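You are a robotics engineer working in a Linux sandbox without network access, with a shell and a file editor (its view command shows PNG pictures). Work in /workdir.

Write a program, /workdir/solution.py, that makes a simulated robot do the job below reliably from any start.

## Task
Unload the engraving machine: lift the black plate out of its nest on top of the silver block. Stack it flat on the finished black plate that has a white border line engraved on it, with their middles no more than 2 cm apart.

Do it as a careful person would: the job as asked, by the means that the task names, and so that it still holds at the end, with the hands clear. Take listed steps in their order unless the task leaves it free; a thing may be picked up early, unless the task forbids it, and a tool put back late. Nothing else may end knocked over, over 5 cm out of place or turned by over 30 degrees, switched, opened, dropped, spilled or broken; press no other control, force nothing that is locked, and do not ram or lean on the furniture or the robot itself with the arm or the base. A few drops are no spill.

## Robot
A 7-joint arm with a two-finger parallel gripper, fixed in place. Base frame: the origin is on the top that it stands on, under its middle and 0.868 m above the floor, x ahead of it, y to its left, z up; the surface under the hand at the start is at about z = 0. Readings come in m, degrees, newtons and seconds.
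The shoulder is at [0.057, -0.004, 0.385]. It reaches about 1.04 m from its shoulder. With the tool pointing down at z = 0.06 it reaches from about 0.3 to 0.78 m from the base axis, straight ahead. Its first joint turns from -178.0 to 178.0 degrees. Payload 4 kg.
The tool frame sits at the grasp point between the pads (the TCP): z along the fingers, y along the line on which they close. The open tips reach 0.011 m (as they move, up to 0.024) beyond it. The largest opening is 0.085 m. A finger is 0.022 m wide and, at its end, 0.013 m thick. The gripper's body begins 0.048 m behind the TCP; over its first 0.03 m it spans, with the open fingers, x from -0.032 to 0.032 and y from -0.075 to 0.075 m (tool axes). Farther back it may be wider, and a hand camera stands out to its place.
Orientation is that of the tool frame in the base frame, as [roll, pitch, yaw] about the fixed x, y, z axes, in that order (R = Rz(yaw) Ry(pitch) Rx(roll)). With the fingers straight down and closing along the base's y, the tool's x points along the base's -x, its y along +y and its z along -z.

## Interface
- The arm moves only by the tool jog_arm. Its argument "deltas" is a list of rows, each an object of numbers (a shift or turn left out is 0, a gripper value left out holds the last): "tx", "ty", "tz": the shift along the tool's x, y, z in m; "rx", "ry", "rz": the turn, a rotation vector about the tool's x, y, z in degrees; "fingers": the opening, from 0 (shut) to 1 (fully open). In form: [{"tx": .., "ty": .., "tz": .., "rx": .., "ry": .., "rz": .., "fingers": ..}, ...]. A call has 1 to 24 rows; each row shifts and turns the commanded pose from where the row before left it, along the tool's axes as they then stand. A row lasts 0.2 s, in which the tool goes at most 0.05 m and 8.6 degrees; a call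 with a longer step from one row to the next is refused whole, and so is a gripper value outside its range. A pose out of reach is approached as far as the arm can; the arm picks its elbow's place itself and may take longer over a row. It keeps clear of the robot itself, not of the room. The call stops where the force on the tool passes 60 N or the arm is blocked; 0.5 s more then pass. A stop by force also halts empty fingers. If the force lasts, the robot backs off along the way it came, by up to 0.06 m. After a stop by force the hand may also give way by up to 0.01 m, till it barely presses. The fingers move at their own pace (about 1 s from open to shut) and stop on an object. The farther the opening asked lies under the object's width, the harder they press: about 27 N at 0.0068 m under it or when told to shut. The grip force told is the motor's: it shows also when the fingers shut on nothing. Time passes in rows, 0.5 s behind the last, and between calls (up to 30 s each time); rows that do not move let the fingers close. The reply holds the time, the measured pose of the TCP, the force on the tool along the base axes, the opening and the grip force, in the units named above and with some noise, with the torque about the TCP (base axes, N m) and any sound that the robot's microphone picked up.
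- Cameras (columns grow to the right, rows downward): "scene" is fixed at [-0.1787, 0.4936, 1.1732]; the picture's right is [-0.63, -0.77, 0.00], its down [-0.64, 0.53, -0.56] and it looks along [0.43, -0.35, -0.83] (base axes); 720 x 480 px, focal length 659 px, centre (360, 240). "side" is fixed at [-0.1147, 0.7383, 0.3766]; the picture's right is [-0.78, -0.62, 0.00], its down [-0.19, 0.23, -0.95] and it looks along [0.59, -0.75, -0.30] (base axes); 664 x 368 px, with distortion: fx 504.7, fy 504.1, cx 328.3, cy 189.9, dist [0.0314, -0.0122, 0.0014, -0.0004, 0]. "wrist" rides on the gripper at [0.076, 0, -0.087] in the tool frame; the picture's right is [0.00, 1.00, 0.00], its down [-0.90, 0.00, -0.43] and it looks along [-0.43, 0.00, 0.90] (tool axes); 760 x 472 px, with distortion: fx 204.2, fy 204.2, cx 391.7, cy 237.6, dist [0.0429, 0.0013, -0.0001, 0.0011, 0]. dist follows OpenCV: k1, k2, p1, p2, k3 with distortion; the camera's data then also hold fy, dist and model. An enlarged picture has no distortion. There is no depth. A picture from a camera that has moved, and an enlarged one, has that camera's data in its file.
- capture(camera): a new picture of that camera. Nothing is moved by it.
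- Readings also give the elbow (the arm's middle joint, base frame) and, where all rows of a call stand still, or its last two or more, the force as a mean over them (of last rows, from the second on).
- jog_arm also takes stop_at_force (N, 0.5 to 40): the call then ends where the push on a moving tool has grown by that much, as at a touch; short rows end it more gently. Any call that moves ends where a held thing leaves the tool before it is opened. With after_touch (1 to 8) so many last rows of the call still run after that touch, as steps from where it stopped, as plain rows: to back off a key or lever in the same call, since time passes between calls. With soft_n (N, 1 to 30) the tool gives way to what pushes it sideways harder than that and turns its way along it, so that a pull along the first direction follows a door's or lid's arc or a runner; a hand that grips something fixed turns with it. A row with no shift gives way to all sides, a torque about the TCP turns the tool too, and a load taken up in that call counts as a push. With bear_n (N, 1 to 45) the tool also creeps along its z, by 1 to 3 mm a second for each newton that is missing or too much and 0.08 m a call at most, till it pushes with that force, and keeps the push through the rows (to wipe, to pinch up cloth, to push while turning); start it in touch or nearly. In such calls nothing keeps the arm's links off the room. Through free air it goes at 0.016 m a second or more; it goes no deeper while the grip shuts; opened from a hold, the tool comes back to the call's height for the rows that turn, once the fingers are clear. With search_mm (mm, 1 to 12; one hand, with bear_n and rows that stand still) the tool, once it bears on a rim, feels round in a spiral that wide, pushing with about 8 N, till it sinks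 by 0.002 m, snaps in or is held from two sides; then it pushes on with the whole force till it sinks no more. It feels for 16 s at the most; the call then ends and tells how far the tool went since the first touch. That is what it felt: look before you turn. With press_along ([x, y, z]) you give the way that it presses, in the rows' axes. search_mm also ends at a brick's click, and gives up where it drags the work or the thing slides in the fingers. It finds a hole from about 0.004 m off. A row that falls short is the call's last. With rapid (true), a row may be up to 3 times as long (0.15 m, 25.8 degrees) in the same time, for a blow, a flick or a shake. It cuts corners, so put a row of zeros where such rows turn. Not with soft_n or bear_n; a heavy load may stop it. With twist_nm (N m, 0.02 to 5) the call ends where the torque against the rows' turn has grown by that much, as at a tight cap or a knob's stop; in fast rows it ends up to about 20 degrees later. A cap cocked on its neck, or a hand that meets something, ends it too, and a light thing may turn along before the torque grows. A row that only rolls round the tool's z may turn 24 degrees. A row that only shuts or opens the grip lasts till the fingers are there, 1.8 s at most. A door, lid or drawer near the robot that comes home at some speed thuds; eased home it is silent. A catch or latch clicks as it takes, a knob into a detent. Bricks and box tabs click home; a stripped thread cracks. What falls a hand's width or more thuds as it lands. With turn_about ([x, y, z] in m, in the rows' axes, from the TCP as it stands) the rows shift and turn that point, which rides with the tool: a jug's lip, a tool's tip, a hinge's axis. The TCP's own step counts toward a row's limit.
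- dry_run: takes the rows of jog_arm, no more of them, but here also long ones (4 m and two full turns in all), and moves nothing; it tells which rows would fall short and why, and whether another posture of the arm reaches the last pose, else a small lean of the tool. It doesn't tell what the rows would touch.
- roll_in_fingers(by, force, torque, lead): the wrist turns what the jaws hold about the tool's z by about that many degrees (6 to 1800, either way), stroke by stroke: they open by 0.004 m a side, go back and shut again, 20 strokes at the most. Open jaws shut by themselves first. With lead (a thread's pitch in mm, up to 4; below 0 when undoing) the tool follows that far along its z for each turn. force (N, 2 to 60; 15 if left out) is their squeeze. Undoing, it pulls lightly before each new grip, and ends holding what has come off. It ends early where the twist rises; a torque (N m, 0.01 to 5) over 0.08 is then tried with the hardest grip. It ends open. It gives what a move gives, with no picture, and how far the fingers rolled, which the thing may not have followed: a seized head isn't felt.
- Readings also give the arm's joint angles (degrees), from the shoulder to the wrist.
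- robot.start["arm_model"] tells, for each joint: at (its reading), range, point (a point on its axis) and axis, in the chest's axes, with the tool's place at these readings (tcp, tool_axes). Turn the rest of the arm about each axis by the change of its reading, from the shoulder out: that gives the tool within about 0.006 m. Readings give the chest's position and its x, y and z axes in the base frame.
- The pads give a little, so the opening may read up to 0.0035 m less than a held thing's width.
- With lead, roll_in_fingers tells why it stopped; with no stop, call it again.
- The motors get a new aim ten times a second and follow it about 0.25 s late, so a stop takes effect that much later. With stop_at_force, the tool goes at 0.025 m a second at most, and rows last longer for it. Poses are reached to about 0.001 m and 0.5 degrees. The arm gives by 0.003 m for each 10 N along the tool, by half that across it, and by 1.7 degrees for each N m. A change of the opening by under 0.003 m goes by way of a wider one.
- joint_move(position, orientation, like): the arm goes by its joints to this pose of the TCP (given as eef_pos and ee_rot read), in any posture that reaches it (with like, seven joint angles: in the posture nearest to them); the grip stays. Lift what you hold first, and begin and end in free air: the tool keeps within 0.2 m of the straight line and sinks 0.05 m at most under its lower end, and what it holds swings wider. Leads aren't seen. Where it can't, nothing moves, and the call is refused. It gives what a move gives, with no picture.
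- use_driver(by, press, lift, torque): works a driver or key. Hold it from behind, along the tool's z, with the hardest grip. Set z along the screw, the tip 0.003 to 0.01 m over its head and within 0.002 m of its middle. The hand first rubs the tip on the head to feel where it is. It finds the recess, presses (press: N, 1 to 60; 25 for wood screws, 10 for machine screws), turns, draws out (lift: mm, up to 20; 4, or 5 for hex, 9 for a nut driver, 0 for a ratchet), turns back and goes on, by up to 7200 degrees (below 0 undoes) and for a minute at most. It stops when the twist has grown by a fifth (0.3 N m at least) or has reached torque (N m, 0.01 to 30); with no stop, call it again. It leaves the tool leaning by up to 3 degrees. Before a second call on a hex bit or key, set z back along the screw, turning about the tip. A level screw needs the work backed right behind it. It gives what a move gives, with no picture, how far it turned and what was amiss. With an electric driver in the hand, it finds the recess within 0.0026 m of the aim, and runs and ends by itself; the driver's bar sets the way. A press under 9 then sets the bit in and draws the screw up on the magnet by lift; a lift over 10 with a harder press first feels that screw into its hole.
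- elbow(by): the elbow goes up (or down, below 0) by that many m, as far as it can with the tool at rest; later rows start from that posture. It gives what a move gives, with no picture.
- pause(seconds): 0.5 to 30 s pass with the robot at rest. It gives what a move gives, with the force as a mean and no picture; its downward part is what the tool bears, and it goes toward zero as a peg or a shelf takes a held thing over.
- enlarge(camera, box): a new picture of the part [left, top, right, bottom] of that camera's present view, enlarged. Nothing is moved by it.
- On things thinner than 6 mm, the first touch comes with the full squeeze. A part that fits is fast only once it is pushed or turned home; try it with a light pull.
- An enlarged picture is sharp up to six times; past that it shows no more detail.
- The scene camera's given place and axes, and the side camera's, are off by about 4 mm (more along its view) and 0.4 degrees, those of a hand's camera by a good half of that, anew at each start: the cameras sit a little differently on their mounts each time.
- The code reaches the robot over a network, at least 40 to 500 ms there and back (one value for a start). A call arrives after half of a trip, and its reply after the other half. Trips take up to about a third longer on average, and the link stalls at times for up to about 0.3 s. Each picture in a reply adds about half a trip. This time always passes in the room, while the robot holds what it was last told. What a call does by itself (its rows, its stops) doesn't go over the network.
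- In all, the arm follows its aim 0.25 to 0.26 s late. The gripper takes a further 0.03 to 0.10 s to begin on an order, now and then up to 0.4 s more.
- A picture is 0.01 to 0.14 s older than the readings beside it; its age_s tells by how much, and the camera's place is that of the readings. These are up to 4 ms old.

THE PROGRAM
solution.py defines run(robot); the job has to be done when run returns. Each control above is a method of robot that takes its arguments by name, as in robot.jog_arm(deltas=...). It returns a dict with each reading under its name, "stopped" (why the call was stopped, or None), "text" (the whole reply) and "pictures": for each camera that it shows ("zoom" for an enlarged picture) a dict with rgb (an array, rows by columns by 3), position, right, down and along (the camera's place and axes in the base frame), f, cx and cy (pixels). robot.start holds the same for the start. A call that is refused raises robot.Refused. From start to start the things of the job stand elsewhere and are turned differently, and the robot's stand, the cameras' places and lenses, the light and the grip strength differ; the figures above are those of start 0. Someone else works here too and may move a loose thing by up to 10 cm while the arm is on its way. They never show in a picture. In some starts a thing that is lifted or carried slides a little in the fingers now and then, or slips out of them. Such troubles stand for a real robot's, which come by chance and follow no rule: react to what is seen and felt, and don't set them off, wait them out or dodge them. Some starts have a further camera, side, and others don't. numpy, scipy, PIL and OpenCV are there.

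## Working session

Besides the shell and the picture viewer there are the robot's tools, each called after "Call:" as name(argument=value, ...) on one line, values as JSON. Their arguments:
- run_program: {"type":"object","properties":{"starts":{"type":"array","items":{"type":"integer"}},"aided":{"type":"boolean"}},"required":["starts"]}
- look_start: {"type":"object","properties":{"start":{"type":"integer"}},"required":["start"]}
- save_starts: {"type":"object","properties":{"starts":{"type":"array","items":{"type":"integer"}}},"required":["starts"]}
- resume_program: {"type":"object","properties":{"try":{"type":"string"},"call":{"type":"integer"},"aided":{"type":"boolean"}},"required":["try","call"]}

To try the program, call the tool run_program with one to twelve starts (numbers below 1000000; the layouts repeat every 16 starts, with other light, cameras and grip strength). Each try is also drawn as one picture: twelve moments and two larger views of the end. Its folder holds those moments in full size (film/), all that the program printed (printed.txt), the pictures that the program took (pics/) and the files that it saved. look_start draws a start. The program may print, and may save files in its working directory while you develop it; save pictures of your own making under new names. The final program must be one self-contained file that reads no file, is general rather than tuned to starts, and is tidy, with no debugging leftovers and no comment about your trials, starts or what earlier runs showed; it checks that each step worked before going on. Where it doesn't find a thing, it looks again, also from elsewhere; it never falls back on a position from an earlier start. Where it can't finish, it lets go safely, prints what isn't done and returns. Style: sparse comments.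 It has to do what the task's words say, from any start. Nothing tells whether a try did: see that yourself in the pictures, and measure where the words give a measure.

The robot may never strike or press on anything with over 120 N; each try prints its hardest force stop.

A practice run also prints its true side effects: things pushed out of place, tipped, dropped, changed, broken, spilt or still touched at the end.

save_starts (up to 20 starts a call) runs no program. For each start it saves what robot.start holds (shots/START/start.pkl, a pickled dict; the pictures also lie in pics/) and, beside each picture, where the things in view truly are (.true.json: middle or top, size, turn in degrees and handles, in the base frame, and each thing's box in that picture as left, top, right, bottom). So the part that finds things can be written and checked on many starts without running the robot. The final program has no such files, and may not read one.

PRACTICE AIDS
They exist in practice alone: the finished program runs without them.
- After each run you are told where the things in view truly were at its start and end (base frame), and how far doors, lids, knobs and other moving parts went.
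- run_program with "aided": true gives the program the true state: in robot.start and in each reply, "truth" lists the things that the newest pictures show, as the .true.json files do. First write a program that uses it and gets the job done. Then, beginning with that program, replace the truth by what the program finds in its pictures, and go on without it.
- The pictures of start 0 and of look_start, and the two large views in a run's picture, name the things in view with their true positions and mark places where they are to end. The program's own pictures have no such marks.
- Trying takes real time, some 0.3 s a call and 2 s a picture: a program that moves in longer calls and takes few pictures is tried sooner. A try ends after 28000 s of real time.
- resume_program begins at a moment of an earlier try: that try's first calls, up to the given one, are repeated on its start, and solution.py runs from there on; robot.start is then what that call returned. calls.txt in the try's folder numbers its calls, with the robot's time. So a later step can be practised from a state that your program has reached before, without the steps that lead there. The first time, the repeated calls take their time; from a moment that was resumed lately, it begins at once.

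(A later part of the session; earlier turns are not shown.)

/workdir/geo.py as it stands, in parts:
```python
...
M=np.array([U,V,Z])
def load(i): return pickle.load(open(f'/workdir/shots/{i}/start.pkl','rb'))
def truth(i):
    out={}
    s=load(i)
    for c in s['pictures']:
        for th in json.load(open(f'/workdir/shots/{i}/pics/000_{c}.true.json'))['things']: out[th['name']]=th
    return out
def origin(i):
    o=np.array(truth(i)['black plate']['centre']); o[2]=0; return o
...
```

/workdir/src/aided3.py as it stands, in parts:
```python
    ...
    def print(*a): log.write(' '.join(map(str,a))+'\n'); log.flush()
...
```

```bash
cd /workdir; ls; ls runs | tail -30; cat src/arm.py src/plan.py
```

```text
geo.py
kin.py
mont.py
ov.py
pics
rel.sh
runs
shots
solution.py
src
start0
study.py
study2.py
t2.py
t3.py
tplan.py
002_start2
003_start4
004_start0
005_start1
005_start3
005_start5
005_start8
006_start0
006_start1
006_start3
007_start1
007_start10
007_start11
007_start12
007_start13
007_start14
007_start15
007_start4
007_start6
007_start7
import numpy as np
from scipy.optimize import least_squares, minimize
from scipy.spatial.transform import Rotation as Rot

UP = np.array([0.0, 0.0, 1.0])

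def tool_pose(reply):
    return np.array(reply['eef_pos']), Rot.from_euler('xyz', reply['ee_rot'], degrees=True).as_matrix()

def heading(yaw):
    return np.array([np.cos(yaw), np.sin(yaw), 0.0])

def leaning(yaw, lean):
    z = np.sin(lean) * heading(yaw) - np.cos(lean) * UP
    x = np.cos(lean) * heading(yaw) + np.sin(lean) * UP
    return np.column_stack([x, np.cross(z, x), z])

class Arm:
    def __init__(self, start):
        model = start['arm_model']
        self.at = np.radians(model['at'])
        self.low, self.high = np.radians(model['range']).T
        self.points = np.array(model['point']) + start['chest position']
        self.axes = np.array(model['axis']) / np.linalg.norm(model['axis'], axis=1, keepdims=True)
        self.tcp, self.rot = tool_pose(start)
        self.upper = np.linalg.norm(self.points[3] - self.points[1])
        self.fore = np.linalg.norm(self.points[5] - self.points[3])
        self.hand = np.linalg.norm(self.tcp - self.points[5])

    def forward(self, q):
        R, t = np.tile(np.eye(3), (len(q), 1, 1)), np.zeros((len(q), 3))
        points, axes = [], []
        for j in range(7):
            points.append(R @ self.points[j] + t)
            axes.append(R @ self.axes[j])
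            R = R @ Rot.from_rotvec(np.outer(q[:, j] - self.at[j], self.axes[j])).as_matrix()
            t = points[-1] - R @ self.points[j]
        return np.stack(points, 1), np.stack(axes, 1), R @ self.tcp + t, R @ self.rot

    def postures(self, p, R, rolls):
        d = p - self.hand * R[:, 2] - self.points[1]
        span = np.clip(np.linalg.norm(d), 0.2, self.upper + self.fore - 0.002)
        bend = np.arccos((span ** 2 - self.upper ** 2 - self.fore ** 2) / (2 * self.upper * self.fore))
        off = np.arcsin(self.fore * np.sin(bend) / span)
        q = np.zeros((len(rolls), 7))
        q[:, 0] = np.arctan2(d[1], d[0]) + off * np.sin(rolls)
        q[:, 1] = np.arctan2(np.hypot(d[0], d[1]), d[2]) - off * np.cos(rolls)
        q[:, 2], q[:, 3], q[:, 4], q[:, 5] = rolls, bend, -0.8 * rolls, 1.0
        for _ in range(25):
            points, axes, at, rot = self.forward(q)
            miss = np.c_[p - at, 0.3 * Rot.from_matrix(R @ rot.transpose(0, 2, 1)).as_rotvec()]
            J = np.concatenate([np.cross(axes, at[:, None] - points), 0.3 * axes], 2)
            J[:, 2] = 0
            step = (J @ np.linalg.solve(J.transpose(0, 2, 1) @ J + 1e-4 * np.eye(6), miss[..., None]))[..., 0]
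            q += step / np.maximum(1, np.abs(step).max(1, keepdims=True) / 0.5)
            flip = q[:, 5] < 0
            q[flip, 4:] = q[flip, 4:] * [1, -1, 1] + [np.pi, 0, np.pi]
            q = (q + np.pi) % (2 * np.pi) - np.pi
        return q, (np.abs(miss).max(1) < 5e-4) & (q > self.low + 0.05).all(1) & (q < self.high - 0.05).all(1)


class Cell:
    """The machine's fixed parts as boxes about its nest; axes: into the machine, to its left, up."""

    BOXES = np.array([
        [[-0.32, -0.36, 0.446], [-0.28, 0.6, 2.0]],      # raised door
        [[-0.367, -0.22, 0.49], [-0.3, 0.035, 0.51]],    # its handle
        [[-0.33, -0.358, 0.0], [0.7, -0.322, 2.0]],      # post and side wall
        [[-0.28, -0.33, 0.22], [-0.235, -0.235, 0.365]],  # mirror
        [[0.09, -0.02, 0.15], [0.5, 0.32, 1.0]],         # spindle head
        [[-0.65, 0.22, 0.0], [-0.4, 0.45, 0.38]],        # pendant
        [[0.01, -1.2, 0.0], [0.3, -0.36, 2.0]]])         # control panel

    def __init__(self, nest):
        self.origin = nest * [1, 1, 0]
        self.yaw = 0.0

    def aim(self, yaw):
        self.yaw = yaw
        self.axes = np.array([heading(yaw), heading(yaw + np.pi / 2), UP])
        return self

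    def local(self, p):
        return (p - self.origin) @ self.axes.T

    def place(self, inward, left, up):
        return self.origin + np.array([inward, left, up]) @ self.axes


def box_distance(points, boxes):
    d = np.maximum(boxes[:, 0] - points[..., None, :], points[..., None, :] - boxes[:, 1])
    return np.linalg.norm(np.maximum(d, 0), axis=-1) + np.minimum(d.max(-1), 0)


class Planner:
    """Chooses postures that keep the links off the machine and off the robot's own stand."""

    HAND = np.array([[0.076, 0, -0.087, 0.028], [0.06, 0.025, -0.165, 0.03], [0.06, -0.025, -0.165, 0.03],
                     [0, 0.05, -0.06, 0.028], [0, -0.05, -0.06, 0.028], [-0.05, 0, -0.125, 0.03],
                     [0, 0.048, -0.01, 0.016], [0, -0.048, -0.01, 0.016]])
    STAND = np.array([[[-0.11, -0.165, 0.0], [0.125, 0.2, 0.095]], [[-0.1, 0.08, 0.8], [0.0, 0.25, 0.95]]])
    MAST = np.array([-0.06, 0.165])
    ROLLS = np.radians(np.arange(-20, 116, 5))
    LEAST = 0.012

    def __init__(self, arm, cell):
        self.arm, self.cell = arm, cell

    def gaps(self, q):
        """Free distance round each posture, one column for each obstacle; the last is the bench."""
        joints, axes, tcp, rot = self.arm.forward(q)
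        balls = []
        for a, b, ra, rb, n in [(joints[:, 1], joints[:, 3], 0.055, 0.055, 9), (joints[:, 3], joints[:, 5], 0.052, 0.045, 8),
                                (joints[:, 5], tcp - 0.075 * rot[:, :, 2], 0.045, 0.045, 7)]:
            balls += [(a + s * (b - a), ra + s * (rb - ra)) for s in np.linspace(0, 1, n)]
        balls += [(joints[:, j] + s * axes[:, j], r) for j, s, r in
                  [(3, 0.03, 0.052), (3, -0.03, 0.052), (5, 0.025, 0.042), (5, -0.025, 0.042)]]
        balls += [(tcp + rot @ part[:3], part[3]) for part in self.HAND]
        centres, radii = np.stack([c for c, _ in balls], 1), np.array([r for _, r in balls])
        column = centres - self.arm.points[0]
        column[..., 2] = np.maximum(centres[..., 2] - self.arm.points[1, 2], 0)
        column = np.linalg.norm(column, axis=-1) - 0.05
        column[:, :9] = 1
        mast = np.linalg.norm(centres[..., :2] - self.MAST, axis=-1) - 0.035
        d = np.concatenate([box_distance(self.cell.local(centres), self.cell.BOXES), box_distance(centres, self.STAND),
                            np.stack([column, mast, centres[..., 2] - 0.06], -1)], -1)
        return (d - radii[:, None]).min(1)

    @staticmethod
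    def crowding(gaps):
        return (np.maximum(0.08 - gaps, 0) ** 3).sum(-1) / 0.04 ** 3

    def along(self, poses, now=None):
        """Postures for a row of tool poses, with the elbow swung smoothly to where there is most room."""
        trail, total = [], np.zeros(1)
        before = None if now is None else now[None]
        for p, R in poses:
            q, ok = self.arm.postures(p, R, self.ROLLS)
            gaps = self.gaps(q)[:, :-1]
            cost = np.where(ok & (gaps.min(1) > self.LEAST), self.crowding(gaps) + 3 * np.maximum(0.5 - q[:, 5], 0), np.inf)
            step = np.zeros((len(q), 1, 7)) if before is None else q[:, None] - before
            options = total + np.where(np.abs(step).max(2) < 0.55, 2 * (step ** 2).sum(2), np.inf)
            trail.append((q, options.argmin(1)))
            total, before = options.min(1) + cost, q
        if not np.isfinite(total.min()):
            return None
        k, path = total.argmin(), []
        for q, parent in reversed(trail):
            path.append(q[k])
            k = parent[k]
        return path[::-1]

    def between(self, a, b):
        """A joint path between far-apart postures, bent away from obstacles like an elastic band."""
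        share = np.linspace(0, 1, 7)[1:, None]
        least = np.minimum(0.02, self.gaps(np.array([a, b])).min(0) - 0.002)

        def sample(corners):
            nodes = np.concatenate([np.tile(a, (len(corners), 1, 1)), corners, np.tile(b, (len(corners), 1, 1))], 1)
            legs = np.diff(nodes, axis=1)
            q = np.concatenate([nodes[:, :1] + 0.04 * legs[:, :1],
                                (nodes[:, :-1, None] + share * legs[:, :, None]).reshape(len(corners), -1, 7)], 1)
            gaps = self.gaps(q.reshape(-1, 7)).reshape(*q.shape[:2], -1)
            return q, gaps, self.crowding(gaps).mean(1) + 0.2 * (legs ** 2).sum((1, 2))

        def slope(x):
            cost = sample(np.vstack([x, x + 1e-4 * np.eye(len(x))]).reshape(len(x) + 1, -1, 7))[2]
            return cost[0], (cost[1:] - cost[0]) / 1e-4

        straight = np.linspace(a, b, 7)[1:-1]
        tucked = straight.copy()
        tucked[:4, 1:6] = [-0.1, 0.3, 2.4, 0, 0.9]
        for guess in (straight, tucked):
            bounds = np.tile(np.c_[self.arm.low + 0.06, self.arm.high - 0.06], (len(guess), 1))
            corners = minimize(slope, guess.ravel(), jac=True, method='L-BFGS-B', bounds=bounds, options={'maxiter': 50}).x
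            q, gaps, _ = sample(corners.reshape(1, -1, 7))
            if (gaps[0] > least).all():
                return q[0, 3::3]
        return None
```

```bash
cd /workdir; cat src/aided3.py; cat geo.py; cat rel.sh; cat mont.py
```

```text
np.set_printoptions(precision=4, suppress=True, linewidth=200)
def run(robot):
    try: run2(robot)
    except StopIteration: print('LOST')
def run2(robot):
    log=open('log.txt','w')
    def print(*a): log.write(' '.join(map(str,a))+'\n'); log.flush()
    s=robot.start; arm=Arm(s)
    T={}
    def note(r):
        for t in r.get('truth',[]):
            if 'plate' in t['name'] or 'outfeed' in t['name']:
                k=(t['centre'],t['yaw'],t['tilt'])
                if t['name'] not in T or T[t['name']][0]!=k: print('   TRUE',t['name'],cell.local(np.array(t['centre'])) if cell else t['centre'],t['yaw'],t['tilt'])
                T[t['name']]=(k,np.array(t['centre']))
    cell=None; note(s)
    cell=Cell(T['black plate'][1]).aim(np.radians(-45)); pl=Planner(arm,cell); R=leaning(cell.yaw,np.radians(45))
    st={'r':s}
    def show(n,r):
        st['r']=r
        p,RR=tool_pose(r)
        print(n,r['time'],(r['stopped'] or '')[:30],'p',cell.local(p),'rot',np.degrees(Rot.from_matrix(R.T@RR).as_rotvec()).round(1),'j3',r['joint angles'][2],'F',(cell.axes@r['contact_force']).round(1),'w',r['gripper_width'],r['grasp_force'],r.get('sound',''))
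        note(r)
        if st.get('held'):
            c=T['black plate'][1]; print('        rel',(cell.axes@(c-p)*1000).round(1),T['black plate'][0][1:])
            if r['gripper_width']<.055: robot.pause(seconds=1); jog0(); raise StopIteration
    def jm(q,pose=None):
        _,_,p,RR=arm.forward(q[None]); p,RR=(p[0],RR[0]) if pose is None else pose
        r=robot.joint_move(position=p.tolist(),orientation=Rot.from_matrix(RR).as_euler('xyz',degrees=True).tolist(),like=np.degrees(q).tolist())
        show('jm%.0f'%np.abs(np.degrees(q)-r['joint angles']).max(),r)
    def line(pts,step=.06):
        out=[]
        for a,b in zip(pts,pts[1:]):
            n=max(1,int(np.ceil(np.linalg.norm(b-a)/step))); out+=[(a+(b-a)*k/n,R) for k in range(1,n+1)]
        return out
    def travel(*pts):
        poses=line([tool_pose(st['r'])[0],*pts]); path=pl.along(poses,np.radians(st['r']['joint angles']))
        for q,ps in zip(path,poses): jm(q,ps)
    def jog(d,n=1,f=None,**k):
        t=tool_pose(st['r'])[1].T@d/n; row=dict(tx=t[0],ty=t[1],tz=t[2])
        if f is not None: row['fingers']=f
        r=robot.jog_arm(deltas=[row]*n,**k); show(f'jog {cell.axes@d}',r); return r
    def to(p,n=3,**k): return jog(p-tool_pose(st['r'])[0],n,**k)
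    def jog0(): st['held']=0; jog(.03*UP,2,f=1); cap()
    def cap(c='wrist'): note(robot.capture(camera=c))
    def zoom(box): note(robot.enlarge(camera='wrist',box=box))
    front=cell.place(-.42,-.08,.15); look=cell.place(-.13,0,.11)
    poses=[(front,R)]+line([front,look,cell.place(-.004,0,.09)]); path=pl.along(poses)
    for q in pl.between(arm.at,path[0])[1::2]: jm(q)
    n=len(line([front,look]))
    for k,(q,ps) in enumerate(zip(path[1:],poses[1:])):
        if k%2==1 or k>=n-1: jm(q,ps)
        if k==n-1: zoom([272,100,512,260]); cap('scene')
    g=cell.place(-.004,0,.058)
    to(g+.003*UP,8); to(g)
    jog(np.zeros(3),1,f=0); print('stopped in row'); zoom([212,150,572,390])
    st['held']=1; jog(.018*UP,4); zoom([212,150,572,390])
    to(cell.place(-.34,0,.076),12); zoom([212,150,572,390])
    f=T['engraved plate'][1]
    travel(f+.09*cell.axes[1]+[0,0,.06]); cap(); cap('scene')
    f=T['engraved plate'][1]; f=f*[1,1,0]-.004*cell.axes[0]
    travel(f+[0,0,.05]); zoom([212,150,572,390])
    to(f+[0,0,.036],4)
    jog(-.012*UP,24,stop_at_force=2.5)
    st['held']=0; jog(np.zeros(3),1,f=1); jog(.04*UP,4)
    travel(f-.1*cell.axes[0]+[0,0,.1]); zoom([272,100,512,260]); cap('scene')
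import pickle, json, numpy as np, cv2, sys
np.set_printoptions(precision=4, suppress=True, linewidth=200)
U=np.array([1,-1,0])/2**.5; V=np.array([1,1,0])/2**.5; Z=np.array([0,0,1.])
M=np.array([U,V,Z])
def load(i): return pickle.load(open(f'/workdir/shots/{i}/start.pkl','rb'))
def truth(i):
    out={}
    s=load(i)
    for c in s['pictures']:
        for th in json.load(open(f'/workdir/shots/{i}/pics/000_{c}.true.json'))['things']: out[th['name']]=th
    return out
def origin(i):
    o=np.array(truth(i)['black plate']['centre']); o[2]=0; return o
def K(p): return np.array([[p['f'],0,p['cx']],[0,p.get('fy',p['f']),p['cy']],[0,0,1.]])
def D(p): return np.array(p.get('dist',np.zeros(5)),float)
def ray(p,px):
    n=cv2.undistortPoints(np.array(px,float).reshape(-1,1,2),K(p),D(p)).reshape(-1,2)
    d=n[:,:1]*p['right']+n[:,1:]*p['down']+p['along']
    return d/np.linalg.norm(d,axis=1,keepdims=True)
def proj(p,P):
    Q=(np.atleast_2d(P)-p['position'])@np.array([p['right'],p['down'],p['along']]).T
    uv,_=cv2.projectPoints(Q.reshape(-1,1,3),np.zeros(3),np.zeros(3),K(p),D(p))
    return uv.reshape(-1,2),Q[:,2]
def tri(obs):
    A=np.zeros((3,3));b=np.zeros(3);L=[]
    for i,c,x,y in obs:
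        p=load(i)['pictures'][c]; d=M@ray(p,[x,y])[0]; o=M@(p['position']-origin(i))
        P=np.eye(3)-np.outer(d,d);A+=P;b+=P@o;L.append((P,o))
    X=np.linalg.solve(A,b)
    return X,np.array([np.linalg.norm(P@(X-o)) for P,o in L])
def onplane(i,c,x,y,axis,val):
    p=load(i)['pictures'][c]; d=M@ray(p,[x,y])[0]; o=M@(p['position']-origin(i))
    return o+d*(val-o[axis])/d[axis]
def loadpic(f):
    p=json.load(open(f.replace('.png','.json')))
    for k in ('position','right','down','along'): p[k]=np.array(p[k])
    p['rgb']=cv2.imread(f)[:,:,::-1].copy(); return p
def rect(p,c,a,b,ha,hb,res):
    A,B=np.meshgrid(np.arange(-ha,ha,res),np.arange(-hb,hb,res))
    uv,_=proj(p,(c+A[...,None]*a+B[...,None]*b).reshape(-1,3))
    uv=uv.reshape(*A.shape,2).astype(np.float32)
    return cv2.remap(p['rgb'],uv[...,0],uv[...,1],cv2.INTER_LINEAR)
grep -v TRUE $1/log.txt | sed -n '/stopped in row/,$p' | tail -n +${2:-5} | awk '/rel/{printf " %s", $0; next}{printf "\n%s",$0}' | sed 's/rot \[[^]]*\]//; s/j3 [-0-9.]*//' | tr -s ' ' | cut -c1-190
import sys,cv2,numpy as np
out,cols=sys.argv[1],int(sys.argv[2]); fs=sys.argv[3:]
ims=[cv2.imread(f) for f in fs]
h=max(i.shape[0] for i in ims); w=max(i.shape[1] for i in ims)
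rows=-(-len(ims)//cols); C=np.zeros((rows*h,cols*w,3),np.uint8)
for k,(i,f) in enumerate(zip(ims,fs)):
    cv2.putText(i,'/'.join(f.split('/')[-3:])[-40:],(5,18),0,.55,(0,255,255),1)
    C[k//cols*h:k//cols*h+i.shape[0],k%cols*w:k%cols*w+i.shape[1]]=i
if C.shape[1]>1600: s=1600/C.shape[1]; C=cv2.resize(C,None,fx=s,fy=s,interpolation=cv2.INTER_AREA)
cv2.imwrite(out,C)
```

```bash
cd /workdir; sh rel.sh runs/007_start11 2; echo; echo; for s in 1 4 6 7 10 12 13 14 15; do echo "== $s"; grep ' rel' runs/007_start$s/log.txt | awk '{$1="";print}' | tr -s ' ' | sed -n '1p;2p;4p;$p' | tr '\n' '|'; echo; done; ls runs/007_start11 runs/007_start11/pics
```

```text
jog [0. 0. 0.018] 40.1 p [-0.0036 -0.0004 0.0775] F [-0.7 -1.1 0.4] w 0.0572 17.3 rel [ 3.6 0.4 -24.5] (-135.0, 1)
jog [-0.3364 0.0004 -0.0015] 41.4 stopped in row 2: the held thi p [-0.0108 0.0009 0.0805] F [-0.8 0.2 -0.7] w 0.0 25.4 rel [ 10.8 -0.9 -28.5] (-135.0, 0)
jog [0. 0. 0.03] 44.2 p [-0.0101 -0.0012 0.1109] F [ 0.1 -0.2 0. ] w 0.0553 0.1 


== 1
 [ 3.7 -0.1 -4.2] (-135.0, 0)| [ 3.9 0.1 -5. ] (-135.0, 3)| [ 4. 0.4 -5.6] (-135.0, 3)| [ 3.5 -0.3 -6. ] (-135.0, 6)|
== 4
 [ 5.2 -0.3 -5.1] (-135.0, 0)| [ 5.4 -0.4 -5.1] (-135.0, 0)| [ 5.4 -0.1 -5.6] (-135.0, 0)| [ 5.2 -0.8 -5.4] (-135.0, 0)|
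== 6
 [ 4.4 -0. -5.3] (-135.0, 0)| [ 3.7 -0.4 -4.7] (-135.0, 0)| [ 3.8 0.7 -4.8] (-135.0, 1)| [ 4.4 0.3 -5.1] (-135.0, 1)|
== 7
 [ 4. 0.1 -6. ] (-135.0, 0)| [ 4.2 -0.1 -5.5] (-135.0, 0)| [ 4.2 0. -6.6] (-135.0, 3)| [ 4.9 -0.2 -7. ] (-135.0, 4)|
== 10
 [ 4.7 -0.2 -5.4] (-135.0, 0)| [ 5.7 -0.1 -4.9] (-135.0, 0)| [ 5.2 0.1 -5.9] (-135.0, 0)| [ 5.6 -0.4 -5.1] (-135.0, 0)|
== 12
 [ 4. 0.3 -5.6] (-135.0, 0)| [ 4.4 0.1 -5.4] (-135.0, 0)| [ 4.1 0.4 -5.3] (-135.0, 0)| [ 4.2 0.4 -5.8] (-135.0, 0)|
== 13
 [ 4.2 -0.1 -6. ] (-135.0, 0)| [ 4.2 0.5 -6. ] (-135.0, 0)| [ 4.3 -0.6 -5.8] (-135.0, 0)| [ 3.8 0.1 -6.3] (-135.0, 0)|
== 14
 [ 3.7 0.1 -4.2] (-135.0, 0)| [ 3.9 -0.2 -6.4] (-135.0, 5)| [ 4.1 -0.1 -10.1] (-135.0, 10)| [ 4. 0. -10.1] (-135.0, 10)|
== 15
 [ 3.9 -0.9 -4.9] (-135.0, 0)| [ 3.7 0.1 -4.4] (-135.0, 0)| [ 4. -0.1 -5.3] (-135.0, 1)| [ 3.7 -0.1 -5.3] (-135.0, 0)|
runs/007_start11:
calls.txt
film
film.png
log.txt
pics
printed.txt
solution.py

runs/007_start11/pics:
000_scene.json
000_scene.png
000_side.json
000_side.png
000_wrist.json
000_wrist.png
014_zoom.json
014_zoom.png
015_scene.json
015_scene.png
023_zoom.json
023_zoom.png
025_zoom.json
025_zoom.png
030_wrist.json
030_wrist.png
```

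```bash
cd /workdir; cat runs/007_start11/calls.txt | cut -c1-200; cat runs/007_start11/printed.txt; grep -n . runs/007_start11/log.txt | tail -14 | cut -c1-220; python mont.py /tmp/m.png 2 runs/007_start11/pics/0{14,23,25}_zoom.png runs/007_start11/pics/030_wrist.png
```

```text
1 6.5 s joint_move
2 9.4 s joint_move
3 12.3 s joint_move
4 15.3 s joint_move
5 18.2 s joint_move
6 21.1 s joint_move
7 24.0 s joint_move
8 26.6 s joint_move
9 28.5 s joint_move
10 28.7 s enlarge
11 29.0 s capture
12 30.3 s joint_move
13 31.5 s joint_move
14 32.7 s joint_move
15 35.1 s jog_arm
16 36.4 s jog_arm
17 38.2 s jog_arm
18 38.5 s enlarge
19 40.1 s jog_arm
20 40.3 s enlarge
21 41.4 s jog_arm
22 43.1 s pause
23 44.2 s jog_arm
24 44.4 s capture
LOST
15:jm5 32.7  p [-0.0041  0.0001  0.0898] rot [-0.2 -0.1 -0.1] j3 76.6 F [-0.  -0.6  0.2] w 0.0853 0.0 
16:jog [ 0.0001 -0.0001 -0.0288] 35.1  p [-0.0038 -0.0001  0.0606] rot [-0.2  0.  -0.1] j3 75.7 F [0.2 0.9 0.1] w 0.0853 0.1 
17:jog [-0.0002  0.0001 -0.0026] 36.4  p [-0.0036 -0.0002  0.0585] rot [-0.1  0.  -0.1] j3 75.6 F [0.6 0.  0. ] w 0.0853 0.1 
18:jog [0. 0. 0.] 38.2  p [-0.0037 -0.      0.0584] rot [-0.1  0.  -0.1] j3 75.5 F [0.6 0.5 0.8] w 0.0599 34.5 
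19:stopped in row
20:jog [0.    0.    0.018] 40.1  p [-0.0036 -0.0004  0.0775] rot [-0.   0.1 -0.1] j3 75.8 F [-0.7 -1.1  0.4] w 0.0572 17.3 
21:   TRUE black plate [0.    0.    0.053] -135.0 1
22:        rel [  3.6   0.4 -24.5] (-135.0, 1)
23:   TRUE black plate [0.    0.    0.053] -135.0 0
24:jog [-0.3364  0.0004 -0.0015] 41.4 stopped in row 2: the held thi p [-0.0108  0.0009  0.0805] rot [0.  0.6 0.1] j3 76.3 F [-0.8  0.2 -0.7] w 0.0 25.4 
25:   TRUE black plate [0.    0.    0.052] -135.0 0
26:        rel [ 10.8  -0.9 -28.5] (-135.0, 0)
27:jog [0.   0.   0.03] 44.2  p [-0.0101 -0.0012  0.1109] rot [-0.   0.6  0.2] j3 77.0 F [ 0.1 -0.2  0. ] w 0.0553 0.1 
28:   TRUE black plate [0.    0.    0.053] -135.0 0
```

View /tmp/m.png

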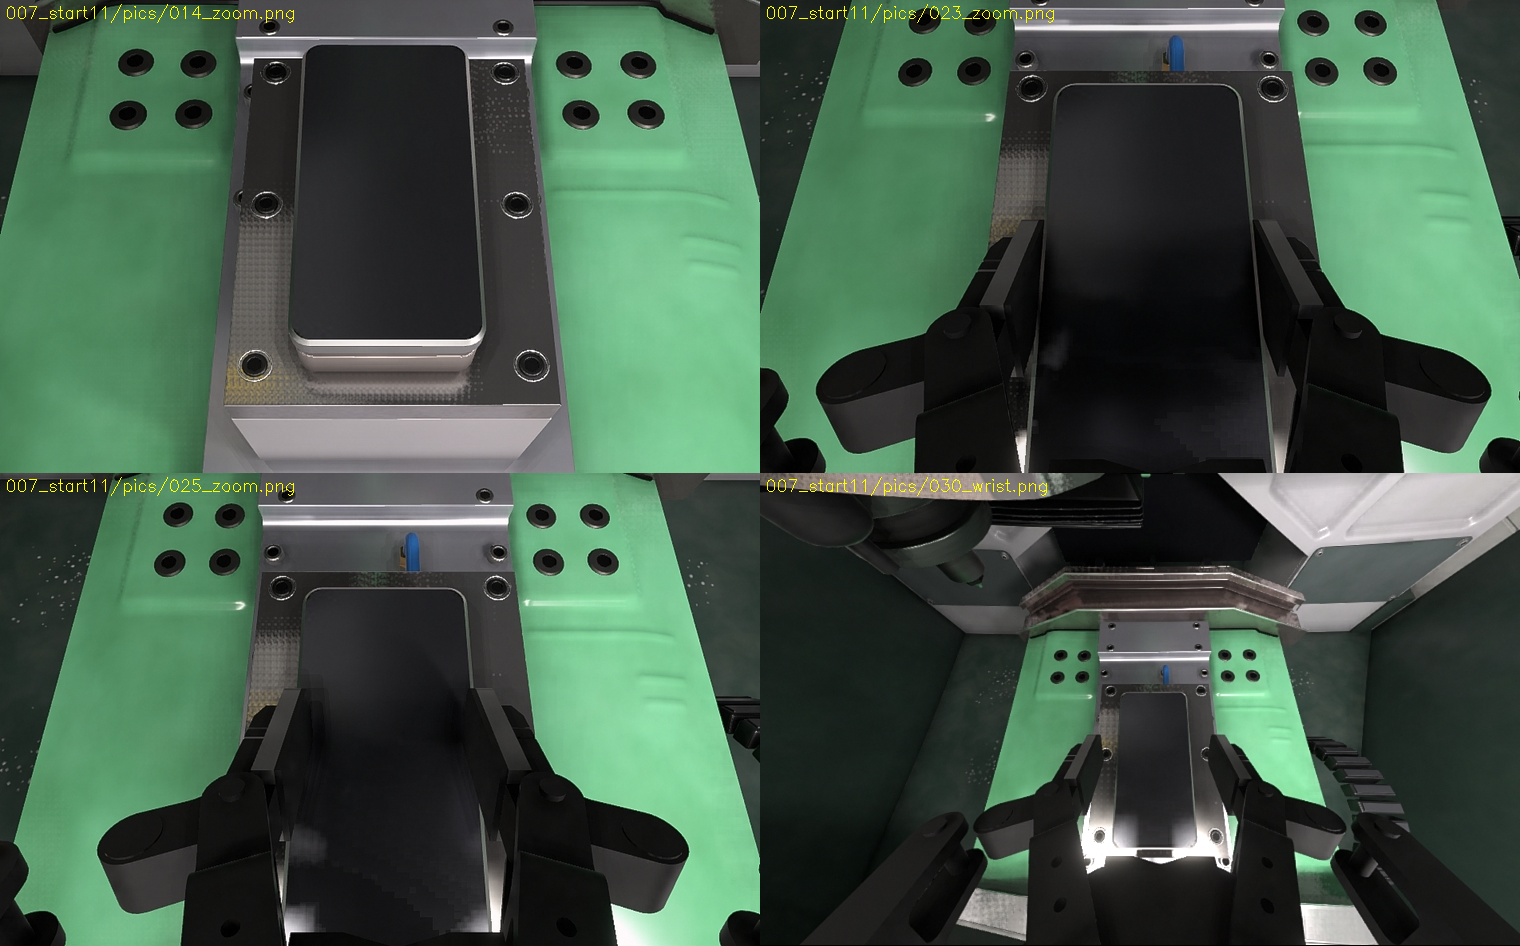

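```bash
cd /workdir; python mont.py /tmp/m.png 2 shots/{0,10,8,2}/pics/000_scene.png; python mont.py /tmp/m2.png 2 runs/007_start14/pics/*_{wrist,zoom,scene}.png; ls runs/007_start14/pics | grep png; python - <<'E'
from geo import *
for i in range(16):
    s=load(i); o=origin(i); t=truth(i)
    print(i,list(s['pictures']),'tcp',np.array(s['eef_pos']),M@(np.array(s['eef_pos'])-o),'nest',o[:2],'fin',M@(np.array(t['engraved plate']['centre'])-o),t['engraved plate']['yaw'],t['black plate']['yaw'],s['ee_rot'])
print(t)
E
```

```text
000_scene.png
000_side.png
000_wrist.png
015_zoom.png
016_scene.png
024_zoom.png
026_zoom.png
029_zoom.png
036_wrist.png
037_scene.png
040_zoom.png
049_zoom.png
050_scene.png
0 ['scene', 'wrist', 'side'] tcp [ 0.3863 -0.297   0.2804] [-0.0882 -0.5337  0.2804] nest [0.826 0.018] fin [-0.5515 -0.1428  0.008 ] -135.0 -135.0 [-180.0, 0.0, -180.0]
1 ['scene', 'wrist', 'side'] tcp [0.4029 0.3649 0.3319] [-0.5438 -0.0037  0.3319] nest [ 0.79  -0.017] fin [-0.5508 -0.1478  0.008 ] -135.0 -135.0 [180.0, 0.0, 180.0]
2 ['scene', 'wrist', 'side'] tcp [ 0.387  -0.2964  0.2804] [-0.0881 -0.5327  0.2804] nest [0.826 0.018] fin [-0.5515 -0.1386  0.008 ] -135.0 -135.0 [-180.0, 0.0, -180.0]
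3 ['scene', 'wrist', 'side'] tcp [0.3904 0.3778 0.2645] [-0.5617 -0.0034  0.2645] nest [ 0.79  -0.017] fin [-0.5777 -0.1973  0.008 ] -135.0 -135.0 [180.0, 0.0, 180.0]
4 ['scene', 'wrist', 'side'] tcp [0.3822 0.3068 0.2913] [-0.5173 -0.0594  0.2913] nest [ 0.79  -0.017] fin [-0.5508 -0.1365  0.008 ] -135.0 -135.0 [-180.0, 0.0, 180.0]
5 ['scene', 'wrist', 'side'] tcp [0.354  0.1276 0.2409] [-0.4105 -0.2061  0.2409] nest [ 0.79  -0.017] fin [-0.5742 -0.1966  0.008 ] -135.0 -135.0 [-180.0, 0.0, 180.0]
6 ['scene', 'wrist', 'side'] tcp [0.4171 0.3269 0.2639] [-0.5076 -0.0707  0.2639] nest [0.826 0.018] fin [-0.5176 -0.1966  0.008 ] -135.0 -135.0 [-180.0, 0.0, 180.0]
7 ['scene', 'wrist', 'side'] tcp [0.4249 0.2285 0.2947] [-0.4318 -0.185   0.2947] nest [0.861 0.054] fin [-0.6003 -0.1973  0.008 ] -135.0 -135.0 [180.0, 0.0, 180.0]
8 ['scene', 'wrist', 'side'] tcp [0.3361 0.1689 0.2568] [-0.4029 -0.3394  0.2568] nest [0.861 0.124] fin [-0.5508 -0.1648  0.008 ] -135.0 -135.0 [180.0, 0.0, 180.0]
9 ['scene', 'wrist', 'side'] tcp [ 0.4125 -0.1838  0.3238] [-0.149  -0.4853  0.3238] nest [0.861 0.054] fin [-0.5508 -0.1605  0.008 ] -135.0 -135.0 [-180.0, 0.0, -180.0]
10 ['scene', 'wrist', 'side'] tcp [0.3852 0.2885 0.2805] [-0.5023 -0.0702  0.2805] nest [ 0.79  -0.017] fin [-0.5883 -0.1966  0.008 ] -135.0 -135.0 [-180.0, 0.0, 180.0]
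11 ['scene', 'wrist', 'side'] tcp [0.3143 0.4461 0.2361] [-0.6638 -0.0089  0.2361] nest [ 0.79  -0.017] fin [-0.5508 -0.1336  0.008 ] -135.0 -135.0 [180.0, 0.0, -180.0]
12 ['scene', 'wrist', 'side'] tcp [0.2841 0.3277 0.3212] [-0.6022 -0.0638  0.3212] nest [ 0.755 -0.053] fin [-0.5515 -0.1556  0.008 ] -135.0 -135.0 [180.0, 0.0, -180.0]
13 ['scene', 'wrist', 'side'] tcp [0.386  0.2876 0.2806] [-0.5011 -0.0703  0.2806] nest [ 0.79  -0.017] fin [-0.5501 -0.1414  0.008 ] -135.0 -135.0 [180.0, 0.0, -180.0]
14 ['scene', 'wrist', 'side'] tcp [0.4024 0.2677 0.2804] [-0.4761 -0.0226  0.2804] nest [ 0.755 -0.053] fin [-0.5515 -0.1556  0.008 ] -135.0 -135.0 [-180.0, 0.0, -180.0]
15 ['scene', 'wrist', 'side'] tcp [0.3863 0.2875 0.2807] [-0.5008 -0.0701  0.2807] nest [ 0.79  -0.017] fin [-0.5501 -0.1414  0.008 ] -135.0 -135.0 [180.0, 0.0, 180.0]
{'black plate': {'name': 'black plate', 'centre': [0.79, -0.017, 0.053], 'size': [0.06, 0.12, 0.007], 'yaw': -135.0, 'tilt': 0, 'foot_top_z': [0.049, 0.056], 'box': [207, 137, 239, 157]}, 'engraved plate': {'name': 'engraved plate', 'centre': [0.301, 0.272, 0.008], 'size': [0.06, 0.12, 0.007], 'yaw': -135.0, 'tilt': 0, 'foot_top_z': [0.004, 0.011], 'box': [237, 281, 287, 338]}, 'outfeed tray': {'name': 'outfeed tray', 'centre': [0.301, 0.272, 0.007], 'size': [0.235, 0.15, 0.014], 'yaw': -135.0, 'tilt': 0, 'foot_top_z': [0.0, 0.014], 'box': [167, 272, 350, 348]}, 'handwheel pendant': {'name': 'handwheel pendant', 'centre': [0.595, 0.582, 0.154], 'size': [0.073, 0.201, 0.03], 'yaw': -139.0, 'tilt': 45, 'foot_top_z': [0.071, 0.237]}, 'axis knob': {'name': 'axis knob', 'centre': [0.584, 0.61, 0.162], 'handles': [[0.582, 0.612, 0.164]], 'moves': 'turns', 'axis': [-0.45, 0.55, 0.71], 'pivot': [0.589, 0.604, 0.154], 'now': -0.0, 'shut_open': [0.0, -135.0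]}, 'step knob': {'name': 'step knob', 'centre': [0.561, 0.629, 0.133], 'handles': [[0.56, 0.631, 0.135]], 'moves': 'turns', 'axis': [-0.45, 0.55, 0.71], 'pivot': [0.566, 0.623, 0.125], 'now': -0.0, 'shut_open': [0.0, -90.0]}}
```

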